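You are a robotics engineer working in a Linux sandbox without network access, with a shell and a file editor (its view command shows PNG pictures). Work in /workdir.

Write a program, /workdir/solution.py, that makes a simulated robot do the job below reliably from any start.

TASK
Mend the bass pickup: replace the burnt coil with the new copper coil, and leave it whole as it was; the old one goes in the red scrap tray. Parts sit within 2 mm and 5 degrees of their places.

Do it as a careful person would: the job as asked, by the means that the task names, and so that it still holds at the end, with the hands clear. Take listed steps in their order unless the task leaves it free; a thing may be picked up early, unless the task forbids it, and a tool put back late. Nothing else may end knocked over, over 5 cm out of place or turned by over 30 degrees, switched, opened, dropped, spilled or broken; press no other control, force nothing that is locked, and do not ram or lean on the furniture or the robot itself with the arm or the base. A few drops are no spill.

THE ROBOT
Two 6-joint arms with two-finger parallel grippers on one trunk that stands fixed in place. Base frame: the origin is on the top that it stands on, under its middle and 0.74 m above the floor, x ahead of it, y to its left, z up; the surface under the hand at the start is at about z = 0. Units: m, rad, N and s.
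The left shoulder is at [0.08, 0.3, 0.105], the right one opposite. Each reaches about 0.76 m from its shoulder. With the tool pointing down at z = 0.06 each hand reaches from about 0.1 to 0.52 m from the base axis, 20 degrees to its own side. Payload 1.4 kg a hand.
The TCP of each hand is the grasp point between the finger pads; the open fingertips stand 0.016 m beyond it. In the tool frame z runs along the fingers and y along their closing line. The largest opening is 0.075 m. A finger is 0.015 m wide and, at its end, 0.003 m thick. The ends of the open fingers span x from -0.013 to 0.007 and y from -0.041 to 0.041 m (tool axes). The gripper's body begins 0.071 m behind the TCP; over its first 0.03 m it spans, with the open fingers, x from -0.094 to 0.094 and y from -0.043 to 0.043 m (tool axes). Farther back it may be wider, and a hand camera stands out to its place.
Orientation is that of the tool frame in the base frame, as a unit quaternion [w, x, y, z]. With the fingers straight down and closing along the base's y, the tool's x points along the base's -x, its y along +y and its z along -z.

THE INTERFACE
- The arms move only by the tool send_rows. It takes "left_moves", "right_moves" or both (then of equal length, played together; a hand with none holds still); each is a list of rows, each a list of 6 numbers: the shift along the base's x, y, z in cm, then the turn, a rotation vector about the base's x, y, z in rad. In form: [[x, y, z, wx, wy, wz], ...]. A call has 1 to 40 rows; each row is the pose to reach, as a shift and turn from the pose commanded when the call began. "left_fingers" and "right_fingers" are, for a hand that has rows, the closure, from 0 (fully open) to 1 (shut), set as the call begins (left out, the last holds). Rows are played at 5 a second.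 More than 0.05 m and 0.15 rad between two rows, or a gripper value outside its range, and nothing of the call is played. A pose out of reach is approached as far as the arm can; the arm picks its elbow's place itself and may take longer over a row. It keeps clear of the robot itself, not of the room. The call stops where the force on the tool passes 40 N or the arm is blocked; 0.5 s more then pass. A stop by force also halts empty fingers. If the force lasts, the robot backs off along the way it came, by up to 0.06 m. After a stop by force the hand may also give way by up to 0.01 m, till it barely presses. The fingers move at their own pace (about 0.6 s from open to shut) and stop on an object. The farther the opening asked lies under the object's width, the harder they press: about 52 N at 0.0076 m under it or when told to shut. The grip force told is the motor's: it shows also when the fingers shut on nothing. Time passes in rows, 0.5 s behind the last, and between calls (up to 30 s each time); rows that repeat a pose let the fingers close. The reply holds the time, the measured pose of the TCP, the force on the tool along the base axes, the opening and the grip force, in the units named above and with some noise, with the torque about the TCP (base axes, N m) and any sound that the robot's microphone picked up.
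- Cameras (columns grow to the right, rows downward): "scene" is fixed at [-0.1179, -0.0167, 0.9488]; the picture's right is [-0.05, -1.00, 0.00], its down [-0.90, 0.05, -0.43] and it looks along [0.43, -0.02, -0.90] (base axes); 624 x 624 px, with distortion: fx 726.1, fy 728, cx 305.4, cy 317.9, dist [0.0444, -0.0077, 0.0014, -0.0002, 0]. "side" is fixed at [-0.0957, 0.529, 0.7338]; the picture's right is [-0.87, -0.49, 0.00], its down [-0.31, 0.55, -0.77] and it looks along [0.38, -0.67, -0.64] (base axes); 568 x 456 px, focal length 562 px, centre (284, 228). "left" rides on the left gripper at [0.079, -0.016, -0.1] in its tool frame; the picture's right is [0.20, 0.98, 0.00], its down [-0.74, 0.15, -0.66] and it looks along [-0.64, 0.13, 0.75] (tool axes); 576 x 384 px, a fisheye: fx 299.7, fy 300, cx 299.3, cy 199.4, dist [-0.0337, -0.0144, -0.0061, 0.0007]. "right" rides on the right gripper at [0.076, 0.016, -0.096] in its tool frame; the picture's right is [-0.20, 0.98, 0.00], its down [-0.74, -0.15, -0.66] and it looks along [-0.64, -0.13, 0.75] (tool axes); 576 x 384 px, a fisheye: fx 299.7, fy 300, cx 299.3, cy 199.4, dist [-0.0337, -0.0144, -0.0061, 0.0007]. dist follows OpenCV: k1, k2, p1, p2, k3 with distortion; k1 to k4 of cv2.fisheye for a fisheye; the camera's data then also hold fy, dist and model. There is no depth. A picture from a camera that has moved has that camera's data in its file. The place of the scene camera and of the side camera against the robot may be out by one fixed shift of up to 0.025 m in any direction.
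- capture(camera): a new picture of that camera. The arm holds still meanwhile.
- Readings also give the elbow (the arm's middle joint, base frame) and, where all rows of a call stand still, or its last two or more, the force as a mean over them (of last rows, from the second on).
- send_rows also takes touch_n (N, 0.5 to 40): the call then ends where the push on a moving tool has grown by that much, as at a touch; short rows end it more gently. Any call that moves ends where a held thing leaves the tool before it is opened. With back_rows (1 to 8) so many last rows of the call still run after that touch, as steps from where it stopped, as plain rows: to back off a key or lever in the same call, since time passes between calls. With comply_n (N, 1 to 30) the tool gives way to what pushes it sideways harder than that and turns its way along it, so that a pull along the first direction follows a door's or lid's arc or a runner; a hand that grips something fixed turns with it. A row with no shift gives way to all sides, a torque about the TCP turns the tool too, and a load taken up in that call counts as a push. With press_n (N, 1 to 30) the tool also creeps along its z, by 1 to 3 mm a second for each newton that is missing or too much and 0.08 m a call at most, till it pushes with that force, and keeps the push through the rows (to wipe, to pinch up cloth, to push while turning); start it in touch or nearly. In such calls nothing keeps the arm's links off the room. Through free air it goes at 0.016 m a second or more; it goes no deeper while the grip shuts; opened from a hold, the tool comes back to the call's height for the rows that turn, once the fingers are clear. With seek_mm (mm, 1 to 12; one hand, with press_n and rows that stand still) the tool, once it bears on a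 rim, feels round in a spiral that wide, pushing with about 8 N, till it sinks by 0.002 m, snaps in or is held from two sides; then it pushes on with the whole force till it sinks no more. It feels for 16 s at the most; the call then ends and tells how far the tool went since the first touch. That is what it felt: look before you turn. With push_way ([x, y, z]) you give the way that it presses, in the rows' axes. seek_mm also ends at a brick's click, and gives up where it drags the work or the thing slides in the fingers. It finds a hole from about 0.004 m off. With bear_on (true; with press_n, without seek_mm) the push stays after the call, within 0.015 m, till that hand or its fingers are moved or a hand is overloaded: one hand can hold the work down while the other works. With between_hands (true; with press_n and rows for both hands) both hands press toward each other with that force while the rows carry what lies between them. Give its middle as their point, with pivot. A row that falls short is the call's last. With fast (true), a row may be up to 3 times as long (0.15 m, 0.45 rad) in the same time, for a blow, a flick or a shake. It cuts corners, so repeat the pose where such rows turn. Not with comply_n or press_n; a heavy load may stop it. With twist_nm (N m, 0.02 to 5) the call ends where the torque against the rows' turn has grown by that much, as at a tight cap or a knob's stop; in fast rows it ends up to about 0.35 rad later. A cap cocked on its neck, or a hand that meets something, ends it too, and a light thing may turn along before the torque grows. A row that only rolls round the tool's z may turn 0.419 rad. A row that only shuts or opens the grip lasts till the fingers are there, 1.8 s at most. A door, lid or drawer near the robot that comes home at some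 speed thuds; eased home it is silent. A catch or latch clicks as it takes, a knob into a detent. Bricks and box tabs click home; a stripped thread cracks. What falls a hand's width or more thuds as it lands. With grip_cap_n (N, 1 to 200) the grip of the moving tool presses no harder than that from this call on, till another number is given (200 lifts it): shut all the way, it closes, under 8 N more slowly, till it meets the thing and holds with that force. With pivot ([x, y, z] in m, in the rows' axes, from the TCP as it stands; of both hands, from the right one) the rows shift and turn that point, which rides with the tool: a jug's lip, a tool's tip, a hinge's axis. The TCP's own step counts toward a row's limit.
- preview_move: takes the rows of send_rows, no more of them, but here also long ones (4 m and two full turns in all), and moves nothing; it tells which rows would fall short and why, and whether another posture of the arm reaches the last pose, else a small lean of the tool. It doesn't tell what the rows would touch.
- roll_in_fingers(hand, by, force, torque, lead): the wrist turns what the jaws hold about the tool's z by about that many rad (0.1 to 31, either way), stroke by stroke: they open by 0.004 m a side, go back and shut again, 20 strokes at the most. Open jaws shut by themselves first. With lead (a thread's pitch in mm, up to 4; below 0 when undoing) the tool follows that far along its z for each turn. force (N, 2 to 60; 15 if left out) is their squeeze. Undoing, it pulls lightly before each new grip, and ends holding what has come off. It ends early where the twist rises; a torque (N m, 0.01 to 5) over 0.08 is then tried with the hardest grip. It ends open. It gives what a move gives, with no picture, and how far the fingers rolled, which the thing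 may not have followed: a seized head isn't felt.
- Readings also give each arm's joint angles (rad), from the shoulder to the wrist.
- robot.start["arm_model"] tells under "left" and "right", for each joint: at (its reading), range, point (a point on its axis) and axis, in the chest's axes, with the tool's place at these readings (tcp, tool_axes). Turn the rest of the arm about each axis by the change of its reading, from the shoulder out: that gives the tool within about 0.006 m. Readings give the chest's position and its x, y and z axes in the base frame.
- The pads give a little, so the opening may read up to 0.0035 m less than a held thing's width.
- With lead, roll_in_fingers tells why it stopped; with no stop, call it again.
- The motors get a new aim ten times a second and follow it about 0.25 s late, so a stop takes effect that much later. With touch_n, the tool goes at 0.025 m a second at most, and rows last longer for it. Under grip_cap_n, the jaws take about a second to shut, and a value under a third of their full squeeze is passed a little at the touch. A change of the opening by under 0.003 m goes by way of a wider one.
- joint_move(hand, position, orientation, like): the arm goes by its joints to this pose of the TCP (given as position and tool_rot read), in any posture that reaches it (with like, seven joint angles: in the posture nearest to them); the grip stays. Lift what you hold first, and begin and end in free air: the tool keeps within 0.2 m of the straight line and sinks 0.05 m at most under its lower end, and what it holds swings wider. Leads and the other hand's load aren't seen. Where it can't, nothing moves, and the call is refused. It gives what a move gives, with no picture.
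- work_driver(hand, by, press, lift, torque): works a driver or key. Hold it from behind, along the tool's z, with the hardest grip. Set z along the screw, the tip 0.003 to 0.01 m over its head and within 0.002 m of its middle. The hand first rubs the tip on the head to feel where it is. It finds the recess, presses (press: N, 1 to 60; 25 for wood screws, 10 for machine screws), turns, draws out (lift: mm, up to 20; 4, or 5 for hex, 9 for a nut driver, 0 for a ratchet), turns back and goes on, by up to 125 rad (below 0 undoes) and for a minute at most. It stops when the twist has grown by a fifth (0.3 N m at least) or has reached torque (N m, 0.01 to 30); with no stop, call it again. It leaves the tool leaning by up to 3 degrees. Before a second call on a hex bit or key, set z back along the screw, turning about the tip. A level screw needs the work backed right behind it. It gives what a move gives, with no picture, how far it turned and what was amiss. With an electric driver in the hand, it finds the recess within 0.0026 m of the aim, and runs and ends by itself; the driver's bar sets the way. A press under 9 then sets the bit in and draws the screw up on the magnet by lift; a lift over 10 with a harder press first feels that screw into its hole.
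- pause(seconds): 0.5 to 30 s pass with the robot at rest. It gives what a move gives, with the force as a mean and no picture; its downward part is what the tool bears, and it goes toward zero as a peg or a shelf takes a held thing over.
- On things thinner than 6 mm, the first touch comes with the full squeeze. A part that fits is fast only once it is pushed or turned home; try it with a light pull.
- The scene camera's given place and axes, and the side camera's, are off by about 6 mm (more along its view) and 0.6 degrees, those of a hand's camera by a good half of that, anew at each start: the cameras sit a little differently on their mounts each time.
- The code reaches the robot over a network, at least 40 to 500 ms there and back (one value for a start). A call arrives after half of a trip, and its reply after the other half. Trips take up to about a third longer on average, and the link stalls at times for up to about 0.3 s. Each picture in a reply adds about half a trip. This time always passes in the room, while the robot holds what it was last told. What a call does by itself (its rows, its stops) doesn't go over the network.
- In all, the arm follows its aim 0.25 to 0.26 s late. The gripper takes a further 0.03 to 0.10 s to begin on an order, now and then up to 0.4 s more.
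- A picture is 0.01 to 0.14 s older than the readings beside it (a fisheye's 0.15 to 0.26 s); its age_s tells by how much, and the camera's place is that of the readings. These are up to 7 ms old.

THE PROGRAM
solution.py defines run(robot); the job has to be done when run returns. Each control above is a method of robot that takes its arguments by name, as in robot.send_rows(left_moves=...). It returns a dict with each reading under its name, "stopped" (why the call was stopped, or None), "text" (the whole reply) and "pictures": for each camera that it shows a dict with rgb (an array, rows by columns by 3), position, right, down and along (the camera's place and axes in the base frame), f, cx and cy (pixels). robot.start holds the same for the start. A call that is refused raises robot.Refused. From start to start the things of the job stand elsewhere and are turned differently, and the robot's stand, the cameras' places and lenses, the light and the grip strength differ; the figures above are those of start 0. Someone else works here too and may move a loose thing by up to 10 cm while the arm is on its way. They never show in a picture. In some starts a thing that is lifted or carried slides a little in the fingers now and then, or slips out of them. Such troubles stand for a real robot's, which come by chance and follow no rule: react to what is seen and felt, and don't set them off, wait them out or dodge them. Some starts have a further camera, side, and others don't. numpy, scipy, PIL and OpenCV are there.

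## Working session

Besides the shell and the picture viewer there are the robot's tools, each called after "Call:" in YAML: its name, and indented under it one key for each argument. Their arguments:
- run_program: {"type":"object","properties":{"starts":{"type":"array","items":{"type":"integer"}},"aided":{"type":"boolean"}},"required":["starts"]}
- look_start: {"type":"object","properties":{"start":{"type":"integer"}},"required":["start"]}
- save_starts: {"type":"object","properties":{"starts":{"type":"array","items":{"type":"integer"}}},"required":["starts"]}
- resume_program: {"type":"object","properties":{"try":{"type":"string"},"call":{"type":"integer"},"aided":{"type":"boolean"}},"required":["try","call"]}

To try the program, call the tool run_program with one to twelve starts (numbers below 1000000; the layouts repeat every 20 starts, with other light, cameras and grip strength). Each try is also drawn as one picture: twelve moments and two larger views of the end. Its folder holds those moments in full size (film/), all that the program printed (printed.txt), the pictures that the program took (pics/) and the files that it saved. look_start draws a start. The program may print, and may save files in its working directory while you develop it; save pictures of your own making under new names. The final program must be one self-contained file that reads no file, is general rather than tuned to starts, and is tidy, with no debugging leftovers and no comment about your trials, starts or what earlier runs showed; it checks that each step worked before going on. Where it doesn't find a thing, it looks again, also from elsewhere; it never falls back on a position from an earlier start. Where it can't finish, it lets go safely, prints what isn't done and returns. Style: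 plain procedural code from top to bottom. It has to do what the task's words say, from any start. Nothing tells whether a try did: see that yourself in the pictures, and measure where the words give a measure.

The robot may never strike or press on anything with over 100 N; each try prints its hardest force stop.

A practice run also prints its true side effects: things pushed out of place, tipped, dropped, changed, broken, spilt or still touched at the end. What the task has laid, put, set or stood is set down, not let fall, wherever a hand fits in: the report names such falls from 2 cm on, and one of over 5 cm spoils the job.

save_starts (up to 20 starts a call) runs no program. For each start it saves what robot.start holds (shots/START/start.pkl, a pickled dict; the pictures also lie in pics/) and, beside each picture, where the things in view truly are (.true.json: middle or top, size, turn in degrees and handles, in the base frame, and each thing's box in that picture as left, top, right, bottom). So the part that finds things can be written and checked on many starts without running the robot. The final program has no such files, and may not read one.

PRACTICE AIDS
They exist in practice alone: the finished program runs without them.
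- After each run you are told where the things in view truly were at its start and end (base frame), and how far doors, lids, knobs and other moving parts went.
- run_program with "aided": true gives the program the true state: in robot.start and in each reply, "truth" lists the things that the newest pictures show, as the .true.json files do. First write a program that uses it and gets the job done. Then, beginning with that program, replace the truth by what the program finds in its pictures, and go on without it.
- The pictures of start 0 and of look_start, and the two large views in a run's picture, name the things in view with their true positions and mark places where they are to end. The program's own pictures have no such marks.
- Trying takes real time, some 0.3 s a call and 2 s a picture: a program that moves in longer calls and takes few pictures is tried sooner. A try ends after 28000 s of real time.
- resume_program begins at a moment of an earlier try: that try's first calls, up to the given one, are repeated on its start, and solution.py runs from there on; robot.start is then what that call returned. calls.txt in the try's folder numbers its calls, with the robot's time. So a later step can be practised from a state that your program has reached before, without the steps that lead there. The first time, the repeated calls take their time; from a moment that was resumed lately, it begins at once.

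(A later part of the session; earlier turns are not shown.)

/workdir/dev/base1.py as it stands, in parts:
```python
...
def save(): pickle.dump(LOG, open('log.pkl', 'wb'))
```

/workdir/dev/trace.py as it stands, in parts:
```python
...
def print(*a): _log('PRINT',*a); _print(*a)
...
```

Call:
run_program:
  starts: [310,311,312,313,314,315,316,317,318,319]

```text
start 310: the program ran to its end; ended at 398 s after 214 calls; force stops 0; side effects: none; picture: runs/056_start310/film.png
truly, at the start (base frame, m): copper coil middle [0.158, -0.023, 0.006], turned -109.0 degrees; blue pickup cover middle [0.269, -0.115, 0.039], turned -90.0 degrees; scrap top [0.284, -0.275, 0.004], turned 0.0 degrees; valve shield middle [0.379, 0.275, 0.03], turned -90.0 degrees; valve shield middle [0.439, 0.275, 0.03], turned -90.0 degrees; valve shield middle [0.379, 0.219, 0.03], turned -90.0 degrees; green pilot jewel middle [0.319, 0.275, 0.009], turned -90.0 degrees; valve shield middle [0.379, 0.163, 0.03], turned -90.0 degrees; red scrap tray middle [0.284, -0.275, 0.013], turned 0.0 degrees; pointer knob middle [0.259, 0.275, 0.008], turned -100.0 degrees; red fuse cap middle [0.319, 0.163, 0.01], turned -90.0 degrees; pointer knob middle [0.259, 0.219, 0.008], turned -145.0 degrees; red patch plug middle [0.31, -0.422, 0.007], turned -90.0 degrees; pointer knob middle [0.259, 0.163, 0.008], turned -60.0 degrees; pointer knob middle [0.199, 0.275, 0.008], turned -70.0 degrees; red patch plug middle [0.31, -0.464, 0.007], turned -90.0 degrees
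truly, at the end (base frame, m): copper coil middle [0.269, -0.115, 0.03], turned -90.0 degrees; white taped coil middle [0.269, -0.115, 0.044], turned -90.0 degrees; blue pickup cover middle [0.269, -0.115, 0.039], turned -90.0 degrees; burnt coil middle [0.282, -0.275, 0.01], turned 180.0 degrees; scrap top [0.284, -0.275, 0.004], turned 0.0 degrees; valve shield middle [0.379, 0.275, 0.03], turned -90.0 degrees; valve shield middle [0.439, 0.275, 0.03], turned -90.0 degrees; valve shield middle [0.379, 0.219, 0.03], turned -90.0 degrees; green pilot jewel middle [0.319, 0.275, 0.009], turned -90.0 degrees; valve shield middle [0.379, 0.163, 0.03], turned -90.0 degrees; pointer knob middle [0.259, 0.275, 0.008], turned -100.0 degrees; red scrap tray middle [0.284, -0.275, 0.013], turned 0.0 degrees; red fuse cap middle [0.319, 0.163, 0.01], turned -90.0 degrees; pointer knob middle [0.259, 0.219, 0.008], turned -145.0 degrees; red patch plug middle [0.31, -0.422, 0.007], turned -90.0 degrees; pointer knob middle [0.259, 0.163, 0.008], turned -60.0 degrees
The pickup is mended and the burnt coil is in the scrap tray.

start 311: the program ran to its end; ended at 563 s after 258 calls; force stops 0; side effects: none; picture: runs/056_start311/film.png
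truly, at the start (base frame, m): copper coil middle [0.372, -0.041, 0.006], turned 55.0 degrees; white taped coil middle [0.269, -0.115, 0.044], turned -90.0 degrees; blue pickup cover middle [0.269, -0.115, 0.039], turned -90.0 degrees; scrap top [0.177, -0.107, 0.004], turned 92.0 degrees; valve shield middle [0.379, 0.275, 0.03], turned -90.0 degrees; valve shield middle [0.439, 0.275, 0.03], turned -90.0 degrees; valve shield middle [0.379, 0.219, 0.03], turned -90.0 degrees; green pilot jewel middle [0.319, 0.275, 0.009], turned -90.0 degrees; valve shield middle [0.379, 0.163, 0.03], turned -90.0 degrees; pointer knob middle [0.259, 0.275, 0.008], turned -100.0 degrees; red fuse cap middle [0.319, 0.163, 0.01], turned -90.0 degrees; pointer knob middle [0.259, 0.219, 0.008], turned -145.0 degrees; red patch plug middle [0.31, -0.422, 0.007], turned -90.0 degrees; pointer knob middle [0.259, 0.163, 0.008], turned -60.0 degrees; pointer knob middle [0.199, 0.275, 0.008], turned -70.0 degrees; red patch plug middle [0.31, -0.464, 0.007], turned -90.0 degrees
truly, at the end (base frame, m): copper coil middle [0.269, -0.115, 0.03], turned -90.0 degrees; white taped coil middle [0.269, -0.115, 0.044], turned -90.0 degrees; blue pickup cover middle [0.269, -0.115, 0.039], turned -90.0 degrees; burnt coil middle [0.178, -0.11, 0.01], turned -88.0 degrees; scrap top [0.177, -0.107, 0.004], turned 92.0 degrees; valve shield middle [0.379, 0.275, 0.03], turned -90.0 degrees; valve shield middle [0.439, 0.275, 0.03], turned -90.0 degrees; valve shield middle [0.379, 0.219, 0.03], turned -90.0 degrees; green pilot jewel middle [0.319, 0.275, 0.009], turned -90.0 degrees; valve shield middle [0.379, 0.163, 0.03], turned -90.0 degrees; pointer knob middle [0.259, 0.275, 0.008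], turned -100.0 degrees; red fuse cap middle [0.319, 0.163, 0.01], turned -90.0 degrees; pointer knob middle [0.259, 0.219, 0.008], turned -145.0 degrees; red patch plug middle [0.31, -0.422, 0.007], turned -90.0 degrees; pointer knob middle [0.259, 0.163, 0.008], turned -60.0 degrees; pointer knob middle [0.199, 0.275, 0.008], turned -70.0 degrees
The pickup is mended and the burnt coil is in the scrap tray.

start 312: the program ran to its end; ended at 498 s after 216 calls; force stops 0; side effects: none; picture: runs/056_start312/film.png
truly, at the start (base frame, m): copper coil middle [0.188, -0.081, 0.006], turned -163.0 degrees; white taped coil middle [0.319, -0.115, 0.044], turned -90.0 degrees; blue pickup cover middle [0.319, -0.115, 0.039], turned -90.0 degrees; scrap top [0.334, -0.275, 0.004], turned 0.0 degrees; valve shield middle [0.429, 0.219, 0.03], turned -90.0 degrees; valve shield middle [0.429, 0.163, 0.03], turned -90.0 degrees; valve shield middle [0.429, 0.275, 0.03], turned -90.0 degrees; red scrap tray middle [0.334, -0.275, 0.013], turned 0.0 degrees; red fuse cap middle [0.369, 0.163, 0.01], turned -90.0 degrees; green pilot jewel middle [0.369, 0.275, 0.009], turned -90.0 degrees; pointer knob middle [0.309, 0.219, 0.008], turned -145.0 degrees; valve shield middle [0.489, 0.275, 0.03], turned -90.0 degrees; pointer knob middle [0.309, 0.163, 0.008], turned -60.0 degrees; pointer knob middle [0.309, 0.275, 0.008], turned -100.0 degrees; red patch plug middle [0.36, -0.422, 0.007], turned -90.0 degrees; pointer knob middle [0.249, 0.219, 0.008], turned -125.0 degrees
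truly, at the end (base frame, m): copper coil middle [0.319, -0.115, 0.03], turned -90.0 degrees; white taped coil middle [0.319, -0.115, 0.044], turned -90.0 degrees; blue pickup cover middle [0.319, -0.115, 0.039], turned -90.0 degrees; burnt coil middle [0.332, -0.275, 0.01], turned 180.0 degrees; scrap top [0.334, -0.275, 0.004], turned 0.0 degrees; valve shield middle [0.429, 0.219, 0.03], turned -90.0 degrees; valve shield middle [0.429, 0.163, 0.03], turned -90.0 degrees; valve shield middle [0.429, 0.275, 0.03], turned -90.0 degrees; red fuse cap middle [0.369, 0.163, 0.01], turned -90.0 degrees; green pilot jewel middle [0.369, 0.275, 0.009], turned -90.0 degrees; pointer knob middle [0.309, 0.219, 0.008], turned -145.0 degrees; valve shield middle [0.489, 0.275, 0.03], turned -90.0 degrees; pointer knob middle [0.309, 0.163, 0.008], turned -60.0 degrees; red scrap tray middle [0.334, -0.275, 0.013], turned 0.0 degrees; pointer knob middle [0.309, 0.275, 0.008], turned -100.0 degrees; pointer knob middle [0.249, 0.219, 0.008], turned -125.0 degrees
The pickup is mended and the burnt coil is in the scrap tray.

start 313: the program ran to its end; ended at 422 s after 216 calls; force stops 0; side effects: none; picture: runs/056_start313/film.png
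truly, at the start (base frame, m): copper coil middle [0.156, -0.081, 0.006], turned 130.0 degrees; white taped coil middle [0.269, -0.115, 0.044], turned -90.0 degrees; blue pickup cover middle [0.269, -0.115, 0.039], turned -90.0 degrees; scrap top [0.284, -0.275, 0.004], turned 0.0 degrees; valve shield middle [0.379, 0.275, 0.03], turned -90.0 degrees; valve shield middle [0.439, 0.275, 0.03], turned -90.0 degrees; valve shield middle [0.379, 0.219, 0.03], turned -90.0 degrees; green pilot jewel middle [0.319, 0.275, 0.009], turned -90.0 degrees; valve shield middle [0.379, 0.163, 0.03], turned -90.0 degrees; red scrap tray middle [0.284, -0.275, 0.013], turned 0.0 degrees; pointer knob middle [0.259, 0.275, 0.008], turned -100.0 degrees; red fuse cap middle [0.319, 0.163, 0.01], turned -90.0 degrees; pointer knob middle [0.259, 0.219, 0.008], turned -145.0 degrees; red patch plug middle [0.31, -0.422, 0.007], turned -90.0 degrees; pointer knob middle [0.259, 0.163, 0.008], turned -60.0 degrees; pointer knob middle [0.199, 0.275, 0.008], turned -70.0 degrees
truly, at the end (base frame, m): copper coil middle [0.269, -0.115, 0.03], turned -90.0 degrees; white taped coil middle [0.269, -0.115, 0.044], turned -90.0 degrees; blue pickup cover middle [0.269, -0.115, 0.039], turned -90.0 degrees; burnt coil middle [0.283, -0.277, 0.01], turned 180.0 degrees; scrap top [0.284, -0.275, 0.004], turned 0.0 degrees; valve shield middle [0.379, 0.275, 0.03], turned -90.0 degrees; valve shield middle [0.439, 0.275, 0.03], turned -90.0 degrees; valve shield middle [0.379, 0.219, 0.03], turned -90.0 degrees; green pilot jewel middle [0.319, 0.275, 0.009], turned -90.0 degrees; valve shield middle [0.379, 0.163, 0.03], turned -90.0 degrees; pointer knob middle [0.259, 0.275, 0.008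], turned -100.0 degrees; red scrap tray middle [0.284, -0.275, 0.013], turned 0.0 degrees; red fuse cap middle [0.319, 0.163, 0.01], turned -90.0 degrees; pointer knob middle [0.259, 0.219, 0.008], turned -145.0 degrees; red patch plug middle [0.31, -0.422, 0.007], turned -90.0 degrees; pointer knob middle [0.259, 0.163, 0.008], turned -60.0 degrees
The pickup is mended and the burnt coil is in the scrap tray.

start 314: the program ran to its end; ended at 427 s after 214 calls; force stops 0; side effects: none; picture: runs/056_start314/film.png
truly, at the start (base frame, m): copper coil middle [0.217, 0.049, 0.006], turned -112.0 degrees; blue pickup cover middle [0.269, -0.115, 0.039], turned -90.0 degrees; scrap top [0.284, -0.275, 0.004], turned 0.0 degrees; valve shield middle [0.379, 0.275, 0.03], turned -90.0 degrees; valve shield middle [0.439, 0.275, 0.03], turned -90.0 degrees; valve shield middle [0.379, 0.219, 0.03], turned -90.0 degrees; green pilot jewel middle [0.319, 0.275, 0.009], turned -90.0 degrees; valve shield middle [0.379, 0.163, 0.03], turned -90.0 degrees; red scrap tray middle [0.284, -0.275, 0.013], turned 0.0 degrees; pointer knob middle [0.259, 0.275, 0.008], turned -100.0 degrees; red fuse cap middle [0.319, 0.163, 0.01], turned -90.0 degrees; pointer knob middle [0.259, 0.219, 0.008], turned -145.0 degrees; red patch plug middle [0.31, -0.422, 0.007], turned -90.0 degrees; pickup leaflet middle [0.508, -0.125, 0.133], turned -92.0 degrees; pointer knob middle [0.259, 0.163, 0.008], turned -60.0 degrees; pointer knob middle [0.199, 0.275, 0.008], turned -70.0 degrees
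truly, at the end (base frame, m): copper coil middle [0.269, -0.115, 0.03], turned -90.0 degrees; white taped coil middle [0.269, -0.115, 0.044], turned -90.0 degrees; blue pickup cover middle [0.269, -0.115, 0.039], turned -90.0 degrees; burnt coil middle [0.283, -0.275, 0.01], turned 179.0 degrees; scrap top [0.284, -0.275, 0.004], turned 0.0 degrees; valve shield middle [0.379, 0.275, 0.03], turned -90.0 degrees; valve shield middle [0.439, 0.275, 0.03], turned -90.0 degrees; valve shield middle [0.379, 0.219, 0.03], turned -90.0 degrees; green pilot jewel middle [0.319, 0.275, 0.009], turned -90.0 degrees; valve shield middle [0.379, 0.163, 0.03], turned -90.0 degrees; pointer knob middle [0.259, 0.275, 0.008], turned -100.0 degrees; red scrap tray middle [0.284, -0.275, 0.013], turned 0.0 degrees; red fuse cap middle [0.319, 0.163, 0.01], turned -90.0 degrees; pointer knob middle [0.259, 0.219, 0.008], turned -145.0 degrees; pickup leaflet middle [0.508, -0.125, 0.133], turned -92.0 degrees; red patch plug middle [0.31, -0.422, 0.007], turned -90.0 degrees
The pickup is mended and the burnt coil is in the scrap tray.

start 315: the program ran to its end; ended at 442 s after 215 calls; force stops 0; side effects: none; picture: runs/056_start315/film.png
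truly, at the start (base frame, m): copper coil middle [0.394, -0.101, 0.006], turned -54.0 degrees; white taped coil middle [0.269, -0.115, 0.044], turned -90.0 degrees; blue pickup cover middle [0.269, -0.115, 0.039], turned -90.0 degrees; scrap top [0.284, -0.275, 0.004], turned 0.0 degrees; valve shield middle [0.379, 0.275, 0.03], turned -90.0 degrees; valve shield middle [0.439, 0.275, 0.03], turned -90.0 degrees; valve shield middle [0.379, 0.219, 0.03], turned -90.0 degrees; green pilot jewel middle [0.319, 0.275, 0.009], turned -90.0 degrees; valve shield middle [0.379, 0.163, 0.03], turned -90.0 degrees; red scrap tray middle [0.284, -0.275, 0.013], turned 0.0 degrees; pointer knob middle [0.259, 0.275, 0.008], turned -100.0 degrees; red fuse cap middle [0.319, 0.163, 0.01], turned -90.0 degrees; pointer knob middle [0.259, 0.219, 0.008], turned -145.0 degrees; red patch plug middle [0.31, -0.422, 0.007], turned -90.0 degrees; pointer knob middle [0.259, 0.163, 0.008], turned -60.0 degrees; pointer knob middle [0.199, 0.275, 0.008], turned -70.0 degrees
truly, at the end (base frame, m): copper coil middle [0.269, -0.115, 0.03], turned -90.0 degrees; blue pickup cover middle [0.269, -0.115, 0.039], turned -90.0 degrees; burnt coil middle [0.283, -0.275, 0.01], turned 180.0 degrees; scrap top [0.284, -0.275, 0.004], turned 0.0 degrees; valve shield middle [0.379, 0.275, 0.03], turned -90.0 degrees; valve shield middle [0.439, 0.275, 0.03], turned -90.0 degrees; valve shield middle [0.379, 0.219, 0.03], turned -90.0 degrees; green pilot jewel middle [0.319, 0.275, 0.009], turned -90.0 degrees; valve shield middle [0.379, 0.163, 0.03], turned -90.0 degrees; pointer knob middle [0.259, 0.275, 0.008], turned -100.0 degrees; red fuse cap middle [0.319, 0.163, 0.01],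 turned -90.0 degrees; red scrap tray middle [0.284, -0.275, 0.013], turned 0.0 degrees; pointer knob middle [0.259, 0.219, 0.008], turned -145.0 degrees; pointer knob middle [0.259, 0.163, 0.008], turned -60.0 degrees; red patch plug middle [0.31, -0.422, 0.007], turned -90.0 degrees; pointer knob middle [0.199, 0.275, 0.008], turned -70.0 degrees
The pickup is mended and the burnt coil is in the scrap tray.

start 316: the program ran to its end; ended at 463 s after 232 calls; force stops 0; side effects: none; picture: runs/056_start316/film.png
truly, at the start (base frame, m): copper coil middle [0.148, -0.08, 0.006], turned -112.0 degrees; white taped coil middle [0.319, -0.165, 0.044], turned -90.0 degrees; blue pickup cover middle [0.319, -0.165, 0.039], turned -90.0 degrees; scrap top [0.334, -0.325, 0.004], turned 0.0 degrees; red scrap tray middle [0.334, -0.325, 0.013], turned 0.0 degrees; valve shield middle [0.429, 0.225, 0.03], turned -90.0 degrees; green pilot jewel middle [0.369, 0.225, 0.009], turned -90.0 degrees; valve shield middle [0.489, 0.225, 0.03], turned -90.0 degrees; valve shield middle [0.429, 0.169, 0.03], turned -90.0 degrees; pointer knob middle [0.309, 0.225, 0.008], turned -100.0 degrees; amplifier chassis middle [0.334, 0.45, 0.063], turned -90.0 degrees; pointer knob middle [0.309, 0.169, 0.008], turned -145.0 degrees; pointer knob middle [0.249, 0.225, 0.008], turned -70.0 degrees; valve shield middle [0.429, 0.113, 0.03], turned -90.0 degrees; red patch plug middle [0.36, -0.472, 0.007], turned -90.0 degrees; red fuse cap middle [0.369, 0.113, 0.01], turned -90.0 degrees
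truly, at the end (base frame, m): copper coil middle [0.319, -0.165, 0.03], turned -90.0 degrees; white taped coil middle [0.319, -0.165, 0.044], turned -90.0 degrees; blue pickup cover middle [0.319, -0.165, 0.039], turned -90.0 degrees; burnt coil middle [0.334, -0.326, 0.01], turned 180.0 degrees; scrap top [0.334, -0.325, 0.004], turned 0.0 degrees; valve shield middle [0.429, 0.225, 0.03], turned -90.0 degrees; green pilot jewel middle [0.369, 0.225, 0.009], turned -90.0 degrees; red scrap tray middle [0.334, -0.325, 0.013], turned 0.0 degrees; valve shield middle [0.489, 0.225, 0.03], turned -90.0 degrees; valve shield middle [0.429, 0.169, 0.03], turned -90.0 degrees; pointer knob middle [0.309, 0.225, 0.008], turned -100.0 degrees; amplifier chassis middle [0.334, 0.45, 0.063], turned -90.0 degrees; pointer knob middle [0.309, 0.169, 0.008], turned -145.0 degrees; pointer knob middle [0.249, 0.225, 0.008], turned -70.0 degrees; valve shield middle [0.429, 0.113, 0.03], turned -90.0 degrees; red fuse cap middle [0.369, 0.113, 0.01], turned -90.0 degrees
The white coil is not in the fingers.
The white coil is not in the fingers.
The pickup is mended and the burnt coil is in the scrap tray.

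start 317: the program ran to its end; ended at 477 s after 230 calls; force stops 0; side effects: none; picture: runs/056_start317/film.png
truly, at the start (base frame, m): copper coil middle [0.204, 0.038, 0.006], turned -77.0 degrees; white taped coil middle [0.269, -0.115, 0.044], turned -90.0 degrees; blue pickup cover middle [0.269, -0.115, 0.039], turned -90.0 degrees; scrap top [0.284, -0.275, 0.004], turned 0.0 degrees; valve shield middle [0.379, 0.275, 0.03], turned -90.0 degrees; valve shield middle [0.439, 0.275, 0.03], turned -90.0 degrees; valve shield middle [0.379, 0.219, 0.03], turned -90.0 degrees; green pilot jewel middle [0.319, 0.275, 0.009], turned -90.0 degrees; valve shield middle [0.379, 0.163, 0.03], turned -90.0 degrees; red scrap tray middle [0.284, -0.275, 0.013], turned 0.0 degrees; pointer knob middle [0.259, 0.275, 0.008], turned -100.0 degrees; red fuse cap middle [0.319, 0.163, 0.01], turned -90.0 degrees; pointer knob middle [0.259, 0.219, 0.008], turned -145.0 degrees; red patch plug middle [0.31, -0.422, 0.007], turned -90.0 degrees; pointer knob middle [0.259, 0.163, 0.008], turned -60.0 degrees; pointer knob middle [0.199, 0.275, 0.008], turned -70.0 degrees
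truly, at the end (base frame, m): copper coil middle [0.269, -0.115, 0.03], turned -90.0 degrees; white taped coil middle [0.269, -0.115, 0.044], turned -90.0 degrees; blue pickup cover middle [0.269, -0.115, 0.039], turned -90.0 degrees; burnt coil middle [0.281, -0.275, 0.01], turned -180.0 degrees; scrap top [0.284, -0.275, 0.004], turned 0.0 degrees; valve shield middle [0.379, 0.275, 0.03], turned -90.0 degrees; valve shield middle [0.439, 0.275, 0.03], turned -90.0 degrees; valve shield middle [0.379, 0.219, 0.03], turned -90.0 degrees; green pilot jewel middle [0.319, 0.275, 0.009], turned -90.0 degrees; valve shield middle [0.379, 0.163, 0.03], turned -90.0 degrees; pointer knob middle [0.259, 0.275, 0.008], turned -100.0 degrees; red scrap tray middle [0.284, -0.275, 0.013], turned 0.0 degrees; red fuse cap middle [0.319, 0.163, 0.01], turned -90.0 degrees; pointer knob middle [0.259, 0.219, 0.008], turned -145.0 degrees; red patch plug middle [0.31, -0.422, 0.007], turned -90.0 degrees; pointer knob middle [0.259, 0.163, 0.008], turned -60.0 degrees
The pickup is mended and the burnt coil is in the scrap tray.

start 318: the program ran to its end; ended at 457 s after 220 calls; force stops 0; side effects: none; picture: runs/056_start318/film.png
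truly, at the start (base frame, m): copper coil middle [0.127, 0.014, 0.006], turned -128.0 degrees; white taped coil middle [0.269, -0.115, 0.044], turned -90.0 degrees; blue pickup cover middle [0.269, -0.115, 0.039], turned -90.0 degrees; scrap top [0.284, -0.275, 0.004], turned 0.0 degrees; valve shield middle [0.379, 0.275, 0.03], turned -90.0 degrees; valve shield middle [0.439, 0.275, 0.03], turned -90.0 degrees; valve shield middle [0.379, 0.219, 0.03], turned -90.0 degrees; green pilot jewel middle [0.319, 0.275, 0.009], turned -90.0 degrees; valve shield middle [0.379, 0.163, 0.03], turned -90.0 degrees; red scrap tray middle [0.284, -0.275, 0.013], turned 0.0 degrees; pointer knob middle [0.259, 0.275, 0.008], turned -100.0 degrees; red fuse cap middle [0.319, 0.163, 0.01], turned -90.0 degrees; pointer knob middle [0.259, 0.219, 0.008], turned -145.0 degrees; red patch plug middle [0.31, -0.422, 0.007], turned -90.0 degrees; pointer knob middle [0.259, 0.163, 0.008], turned -60.0 degrees; pointer knob middle [0.199, 0.275, 0.008], turned -70.0 degrees
truly, at the end (base frame, m): copper coil middle [0.269, -0.115, 0.03], turned -90.0 degrees; blue pickup cover middle [0.269, -0.115, 0.039], turned -90.0 degrees; burnt coil middle [0.282, -0.274, 0.01], turned -180.0 degrees; scrap top [0.284, -0.275, 0.004], turned 0.0 degrees; valve shield middle [0.379, 0.275, 0.03], turned -90.0 degrees; valve shield middle [0.439, 0.275, 0.03], turned -90.0 degrees; valve shield middle [0.379, 0.219, 0.03], turned -90.0 degrees; green pilot jewel middle [0.319, 0.275, 0.009], turned -90.0 degrees; valve shield middle [0.379, 0.163, 0.03], turned -90.0 degrees; pointer knob middle [0.259, 0.275, 0.008], turned -100.0 degrees; red fuse cap middle [0.319, 0.163, 0.01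], turned -90.0 degrees; pointer knob middle [0.259, 0.219, 0.008], turned -145.0 degrees; red scrap tray middle [0.284, -0.275, 0.013], turned 0.0 degrees; pointer knob middle [0.259, 0.163, 0.008], turned -60.0 degrees; red patch plug middle [0.31, -0.422, 0.007], turned -90.0 degrees; pointer knob middle [0.199, 0.275, 0.008], turned -70.0 degrees
The pickup is mended and the burnt coil is in the scrap tray.

start 319: the program ran to its end; ended at 468 s after 226 calls; force stops 0; side effects: none; picture: runs/056_start319/film.png
truly, at the start (base frame, m): copper coil middle [0.217, -0.125, 0.006], turned 109.0 degrees; white taped coil middle [0.319, -0.115, 0.044], turned -90.0 degrees; blue pickup cover middle [0.319, -0.115, 0.039], turned -90.0 degrees; scrap top [0.334, -0.275, 0.004], turned 0.0 degrees; valve shield middle [0.429, 0.219, 0.03], turned -90.0 degrees; valve shield middle [0.429, 0.275, 0.03], turned -90.0 degrees; valve shield middle [0.429, 0.163, 0.03], turned -90.0 degrees; red fuse cap middle [0.369, 0.163, 0.01], turned -90.0 degrees; green pilot jewel middle [0.369, 0.275, 0.009], turned -90.0 degrees; red scrap tray middle [0.334, -0.275, 0.013], turned 0.0 degrees; pointer knob middle [0.309, 0.219, 0.008], turned -145.0 degrees; valve shield middle [0.489, 0.275, 0.03], turned -90.0 degrees; pointer knob middle [0.309, 0.275, 0.008], turned -100.0 degrees; pointer knob middle [0.309, 0.163, 0.008], turned -60.0 degrees; red patch plug middle [0.36, -0.422, 0.007], turned -90.0 degrees; pointer knob middle [0.249, 0.219, 0.008], turned -125.0 degrees
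truly, at the end (base frame, m): copper coil middle [0.319, -0.115, 0.03], turned -90.0 degrees; white taped coil middle [0.319, -0.115, 0.044], turned -90.0 degrees; blue pickup cover middle [0.319, -0.115, 0.039], turned -90.0 degrees; burnt coil middle [0.333, -0.274, 0.01], turned 180.0 degrees; scrap top [0.334, -0.275, 0.004], turned 0.0 degrees; valve shield middle [0.429, 0.219, 0.03], turned -90.0 degrees; valve shield middle [0.429, 0.275, 0.03], turned -90.0 degrees; valve shield middle [0.429, 0.163, 0.03], turned -90.0 degrees; red fuse cap middle [0.369, 0.163, 0.01], turned -90.0 degrees; green pilot jewel middle [0.369, 0.275, 0.009], turned -90.0 degrees; pointer knob middle [0.309, 0.219, 0.008], turned -145.0 degrees; valve shield middle [0.489, 0.275, 0.03], turned -90.0 degrees; red scrap tray middle [0.334, -0.275, 0.013], turned 0.0 degrees; pointer knob middle [0.309, 0.275, 0.008], turned -100.0 degrees; pointer knob middle [0.309, 0.163, 0.008], turned -60.0 degrees; pointer knob middle [0.249, 0.219, 0.008], turned -125.0 degrees
The pickup is mended and the burnt coil is in the scrap tray.
```

```bash
cd /workdir; cat dev/mont.py; ls runs/056_start316/pics | wc -l; cat runs/056_start316/printed.txt; cat runs/056_start311/printed.txt; python3 - <<'E'
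import glob,json,numpy as np,cv2,re
# pictures taken over the holder with the hand low and empty/full, by the camera's data
for s in range(310,320):
    run=f'/workdir/runs/056_start{s}'
    pics=sorted(glob.glob(run+'/pics/*_right.png'))
    print(s,len(pics),pics[-1].split('/')[-1])
E
```

```text
import sys
from PIL import Image
# usage: mont.py out cols scale [crop=x0,y0,x1,y1] files...
out, cols, sc = sys.argv[1], int(sys.argv[2]), float(sys.argv[3])
fs = sys.argv[4:]; crop=None
if fs[0].startswith('crop='):
    crop=tuple(map(int,fs[0][5:].split(','))); fs=fs[1:]
ims=[Image.open(f).convert('RGB') for f in fs]
if crop: ims=[i.crop(crop) for i in ims]
ims=[i.resize((int(i.width*sc),int(i.height*sc)),Image.BICUBIC) for i in ims]
w=max(i.width for i in ims); h=max(i.height for i in ims)
W=Image.new('RGB',(w*cols,h*((len(ims)+cols-1)//cols)))
for k,i in enumerate(ims): W.paste(i,((k%cols)*w,(k//cols)*h))
W.save(out)
146
The white coil is not in the fingers.
The white coil is not in the fingers.
The pickup is mended and the burnt coil is in the scrap tray.
The pickup is mended and the burnt coil is in the scrap tray.
310 64 249_right.png
311 75 300_right.png
312 62 256_right.png
313 63 250_right.png
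314 63 249_right.png
315 65 252_right.png
316 67 268_right.png
317 67 269_right.png
318 65 257_right.png
319 64 262_right.png
```

View /workdir/runs/056_start316/film.png

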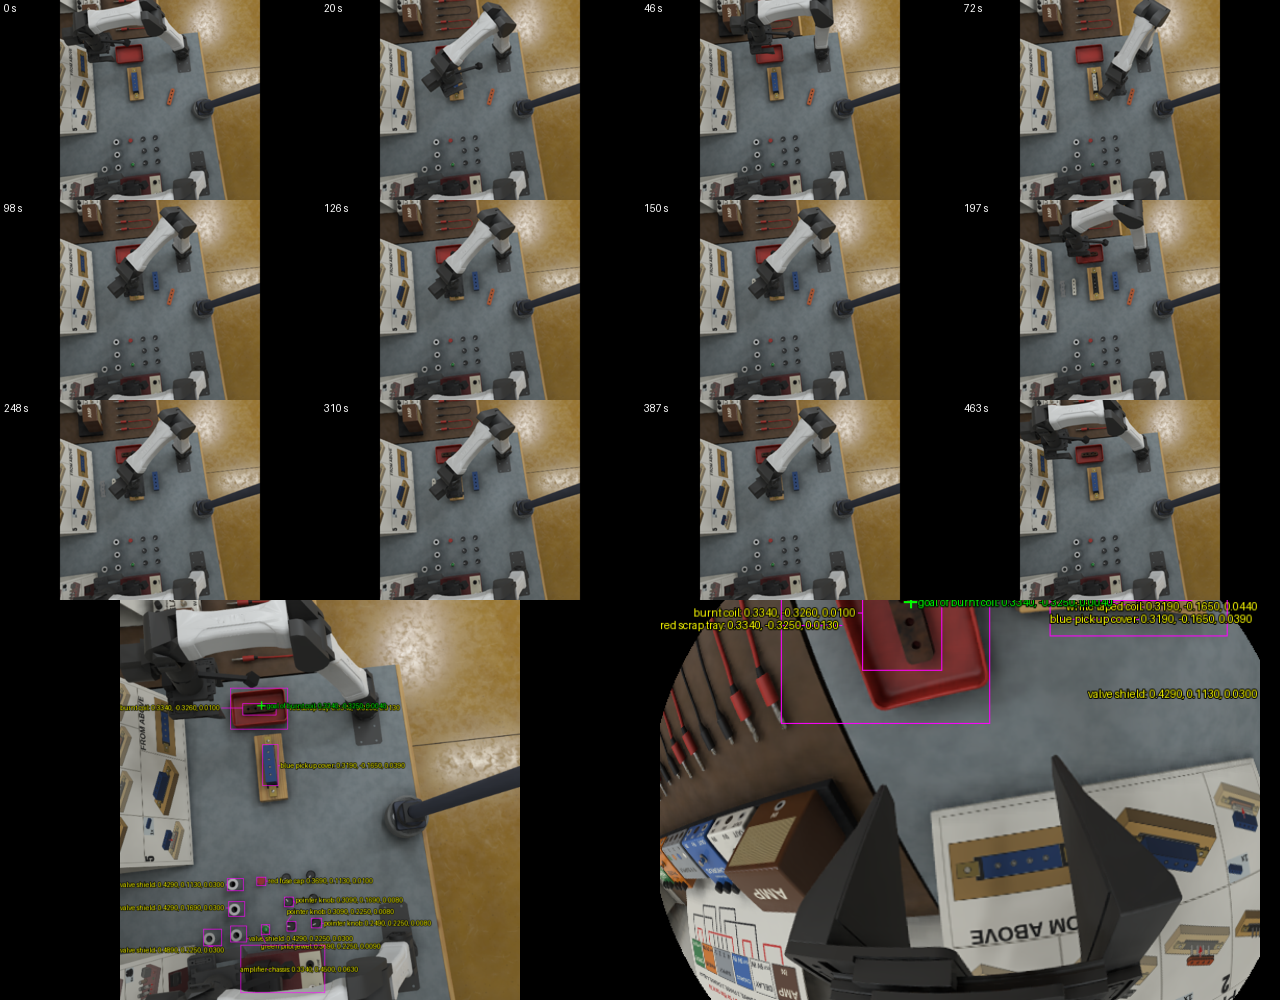

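```bash
cd /workdir; md5sum solution.py; ls runs | tail -12; ls runs/056_start316; ls runs/056_start316/pics | grep png | tr '\n' ' '; echo; cat runs/056_start316/printed.txt; cat dev/mont.py
```

```text
30990ee0d458b50ee63aa4e2e6c15f8c  solution.py
055_start214
055_start215
056_start310
056_start311
056_start312
056_start313
056_start314
056_start315
056_start316
056_start317
056_start318
056_start319
calls.txt
film
film.png
pics
printed.txt
solution.py
000_left.png 000_right.png 000_scene.png 000_side.png 001_scene.png 004_right.png 006_right.png 009_right.png 012_right.png 014_right.png 017_right.png 019_right.png 020_scene.png 022_right.png 025_right.png 026_scene.png 029_right.png 033_right.png 039_right.png 042_right.png 048_right.png 053_right.png 060_right.png 064_right.png 073_right.png 076_right.png 087_right.png 089_right.png 095_right.png 098_right.png 104_right.png 107_right.png 112_right.png 116_right.png 121_right.png 124_right.png 126_right.png 131_right.png 135_right.png 138_right.png 144_right.png 146_right.png 151_right.png 156_right.png 161_right.png 164_right.png 167_right.png 173_right.png 175_right.png 180_right.png 185_right.png 188_right.png 192_right.png 196_right.png 199_right.png 202_right.png 210_right.png 212_right.png 217_right.png 220_right.png 225_right.png 232_right.png 236_right.png 239_right.png 242_right.png 249_right.png 251_right.png 254_right.png 259_right.png 261_right.png 265_right.png 266_right.png 268_right.png 
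The white coil is not in the fingers.
The white coil is not in the fingers.
The pickup is mended and the burnt coil is in the scrap tray.
import sys
from PIL import Image
# usage: mont.py out cols scale [crop=x0,y0,x1,y1] files...
out, cols, sc = sys.argv[1], int(sys.argv[2]), float(sys.argv[3])
fs = sys.argv[4:]; crop=None
if fs[0].startswith('crop='):
    crop=tuple(map(int,fs[0][5:].split(','))); fs=fs[1:]
ims=[Image.open(f).convert('RGB') for f in fs]
if crop: ims=[i.crop(crop) for i in ims]
ims=[i.resize((int(i.width*sc),int(i.height*sc)),Image.BICUBIC) for i in ims]
w=max(i.width for i in ims); h=max(i.height for i in ims)
W=Image.new('RGB',(w*cols,h*((len(ims)+cols-1)//cols)))
for k,i in enumerate(ims): W.paste(i,((k%cols)*w,(k//cols)*h))
W.save(out)
```

```bash
cd /workdir; cut -c1-200 runs/056_start316/calls.txt | head -150
```

```text
1 0.1 s capture
2 7.0 s send_rows
3 7.1 s capture
4 9.9 s send_rows
5 10.1 s capture
6 13.6 s send_rows
7 13.8 s capture
8 19.9 s send_rows
9 20.1 s capture
10 24.6 s send_rows
11 24.7 s capture
12 29.9 s send_rows
13 30.1 s capture
14 34.5 s send_rows
15 34.6 s capture
16 35.5 s capture
17 40.5 s send_rows
18 40.7 s capture
19 45.0 s send_rows
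20 45.1 s capture
21 45.9 s capture
22 52.7 s send_rows
23 52.9 s capture
24 56.7 s send_rows
25 60.7 s send_rows
26 60.9 s capture
27 62.1 s send_rows
28 63.8 s send_rows
29 66.3 s send_rows
30 68.4 s send_rows
31 68.6 s capture
32 72.3 s send_rows
33 72.5 s capture
34 74.3 s send_rows
35 75.4 s send_rows
36 76.7 s send_rows
37 78.5 s send_rows
38 78.6 s capture
39 80.7 s send_rows
40 83.3 s send_rows
41 86.9 s send_rows
42 87.1 s capture
43 88.4 s send_rows
44 89.7 s send_rows
45 92.2 s send_rows
46 94.6 s send_rows
47 96.1 s send_rows
48 96.3 s capture
49 97.6 s send_rows
50 99.5 s send_rows
51 99.7 s capture
52 101.0 s send_rows
53 102.3 s send_rows
54 106.0 s send_rows
55 108.5 s send_rows
56 111.0 s send_rows
57 112.3 s send_rows
58 112.5 s capture
59 113.8 s send_rows
60 115.7 s send_rows
61 115.9 s capture
62 117.1 s send_rows
63 118.6 s send_rows
64 122.4 s send_rows
65 126.1 s send_rows
66 129.8 s send_rows
67 132.3 s send_rows
68 134.0 s send_rows
69 134.2 s capture
70 138.0 s send_rows
71 138.2 s capture
72 140.0 s send_rows
73 140.9 s send_rows
74 142.2 s send_rows
75 143.7 s send_rows
76 143.9 s capture
77 145.1 s send_rows
78 148.7 s send_rows
79 148.8 s capture
80 150.3 s send_rows
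81 151.8 s send_rows
82 154.3 s send_rows
83 156.1 s send_rows
84 156.2 s capture
85 160.6 s send_rows
86 160.8 s capture
87 162.8 s send_rows
88 163.9 s send_rows
89 165.2 s send_rows
90 166.8 s send_rows
91 166.9 s capture
92 168.2 s send_rows
93 172.8 s send_rows
94 172.9 s capture
95 174.6 s send_rows
96 176.1 s send_rows
97 178.6 s send_rows
98 180.7 s send_rows
99 180.9 s capture
100 186.4 s send_rows
101 186.6 s capture
102 189.6 s send_rows
103 189.8 s capture
104 191.7 s send_rows
105 192.7 s send_rows
106 194.0 s send_rows
107 195.5 s send_rows
108 195.7 s capture
109 196.9 s send_rows
110 202.1 s send_rows
111 202.3 s capture
112 202.7 s preview_move
113 205.4 s send_rows
114 205.6 s capture
115 207.1 s send_rows
116 208.6 s send_rows
117 211.2 s send_rows
118 213.5 s send_rows
119 213.7 s capture
120 217.8 s send_rows
121 217.9 s capture
122 221.8 s send_rows
123 225.5 s send_rows
124 229.2 s send_rows
125 229.7 s capture
126 234.3 s send_rows
127 238.8 s send_rows
128 243.4 s send_rows
129 243.6 s capture
130 245.2 s send_rows
131 246.5 s send_rows
132 248.0 s send_rows
133 248.2 s capture
134 249.5 s send_rows
135 253.8 s send_rows
136 254.0 s capture
137 254.4 s preview_move
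138 257.3 s send_rows
139 257.5 s capture
140 259.2 s send_rows
141 260.5 s send_rows
142 263.0 s send_rows
143 265.3 s send_rows
144 265.5 s capture
145 269.8 s send_rows
146 270.0 s capture
147 273.9 s send_rows
148 277.6 s send_rows
149 281.3 s send_rows
150 281.5 s capture
```

```bash
cd /workdir; P=runs/056_start316/pics; python3 dev/mont.py /tmp/a.png 4 0.8 $P/033_right.png $P/039_right.png $P/042_right.png $P/048_right.png $P/053_right.png $P/060_right.png $P/064_right.png $P/073_right.png $P/076_right.png $P/087_right.png $P/089_right.png $P/095_right.png $P/098_right.png $P/104_right.png $P/107_right.png $P/112_right.png; sed -n 1,60p solution.py; grep -n "not in the fingers" solution.py
```

```text
"""Mend the bass pickup.

The right hand lifts the cover, the white coil and the steel screen off the pole pins and
parks them, lays the burnt coil in the scrap tray, and stacks the copper coil, the screen,
the white coil and the cover back on the pins. Things are located by fitting their outlines
to the pictures, and every grasp and fit is steered and checked with the hand camera.

Lengths are in mm, angles in rad, poses are 4 x 4 matrices. A part's frame has its origin
under its middle, x along the row of holes (to a coil's round end) and z up.
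"""
from types import SimpleNamespace

import cv2
import numpy as np
from scipy.ndimage import map_coordinates
from scipy.optimize import least_squares
from scipy.spatial import ConvexHull
from scipy.spatial.transform import Rotation

DEG = np.pi / 180
inv = np.linalg.inv
norm = np.linalg.norm


# ---------------------------------------------------------------- poses

def frame(shift=(0, 0, 0), turn=(0, 0, 0)):
    T = np.eye(4)
    T[:3, :3] = cv2.Rodrigues(np.array(turn, float))[0]
    T[:3, 3] = shift
    return T


def level(x, y, z, heading):
    return frame((x, y, z), (0, 0, heading))


def turn_of(T):
    return Rotation.from_matrix(T[:3, :3]).as_rotvec()


def heading_of(T):
    return np.arctan2(T[1, 0], T[0, 0])


def tilt_of(T):
    return np.arccos(np.clip(T[2, 2], -1, 1))


def offset_of(A, B):
    """Shift and turn that lead from A to B, in the axes of A."""
    D = inv(A) @ B
    return np.r_[D[:3, 3], turn_of(D)]


def apply(T, points):
    return np.asarray(points, float) @ T[:3, :3].T + T[:3, 3]


def wrap(angle):
828:        print(f"The {part.name} is not in the fingers.")
```

View /tmp/a.png

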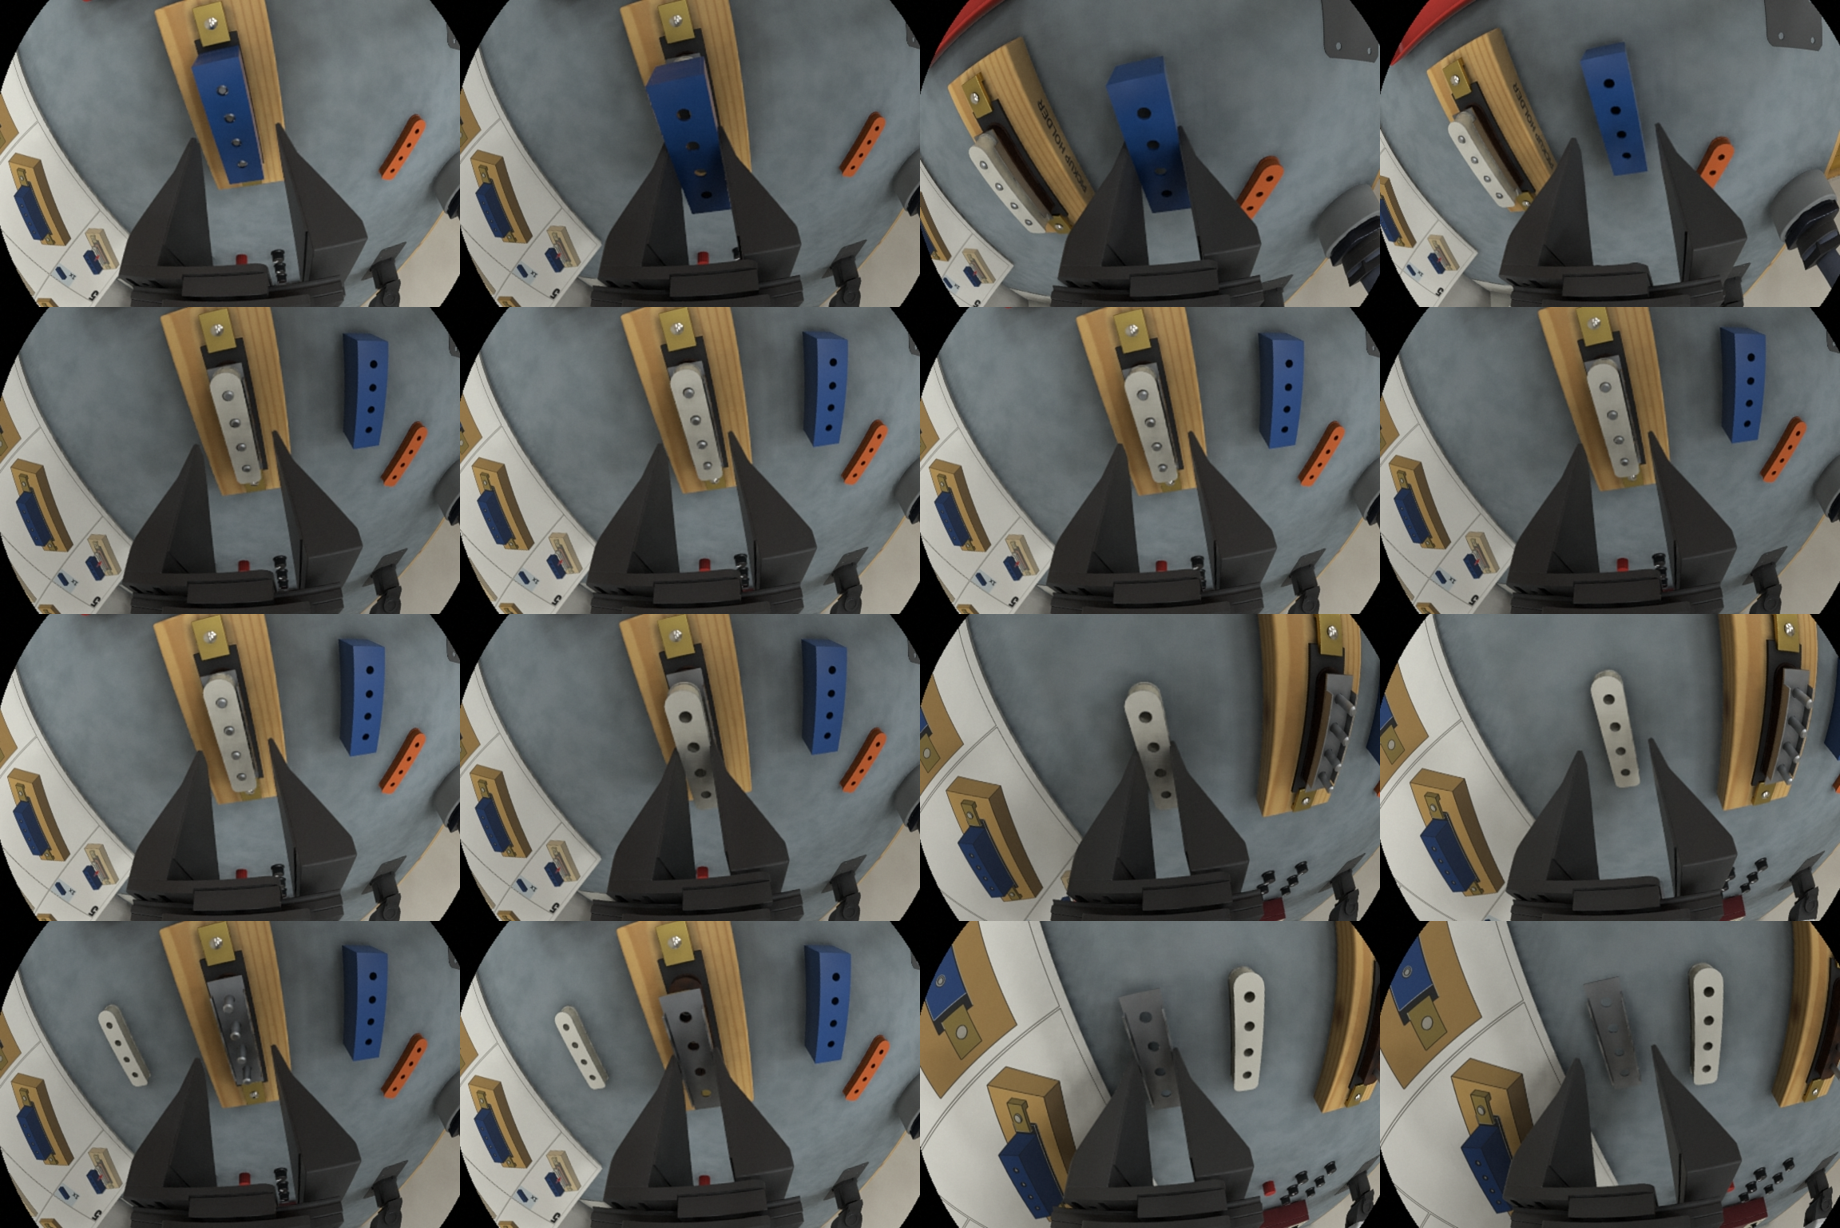

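```bash
cd /workdir; cat > /tmp/stackview.py <<'E'
import glob, sys, json, numpy as np
from PIL import Image, ImageDraw
starts=list(map(int,sys.argv[2:]))
rows=[]
for s in starts:
    fs=sorted(glob.glob(f'runs/056_start{s}/pics/*_right.png'))[-28:]
    rows.append((s,fs))
w,h=130,220
W=Image.new('RGB',(w*14,h*2*len(rows)))
d=ImageDraw.Draw(W)
for r,(s,fs) in enumerate(rows):
    for k,f in enumerate(fs):
        im=Image.open(f).convert('RGB').crop((230,40,360,260))
        x,y=(k%14)*w,(2*r+k//14)*h
        W.paste(im,(x,y)); d.text((x+2,y+2),f"{s}:{f.split('/')[-1][:3]}",fill=(255,255,0))
W.save(sys.argv[1])
E
python3 /tmp/stackview.py /tmp/a.png 310 311 312; python3 /tmp/stackview.py /tmp/b.png 313 314 315;  python3 /tmp/stackview.py /tmp/c.png 316 317; python3 /tmp/stackview.py /tmp/d.png 318 319
```

```text
(no output)
```

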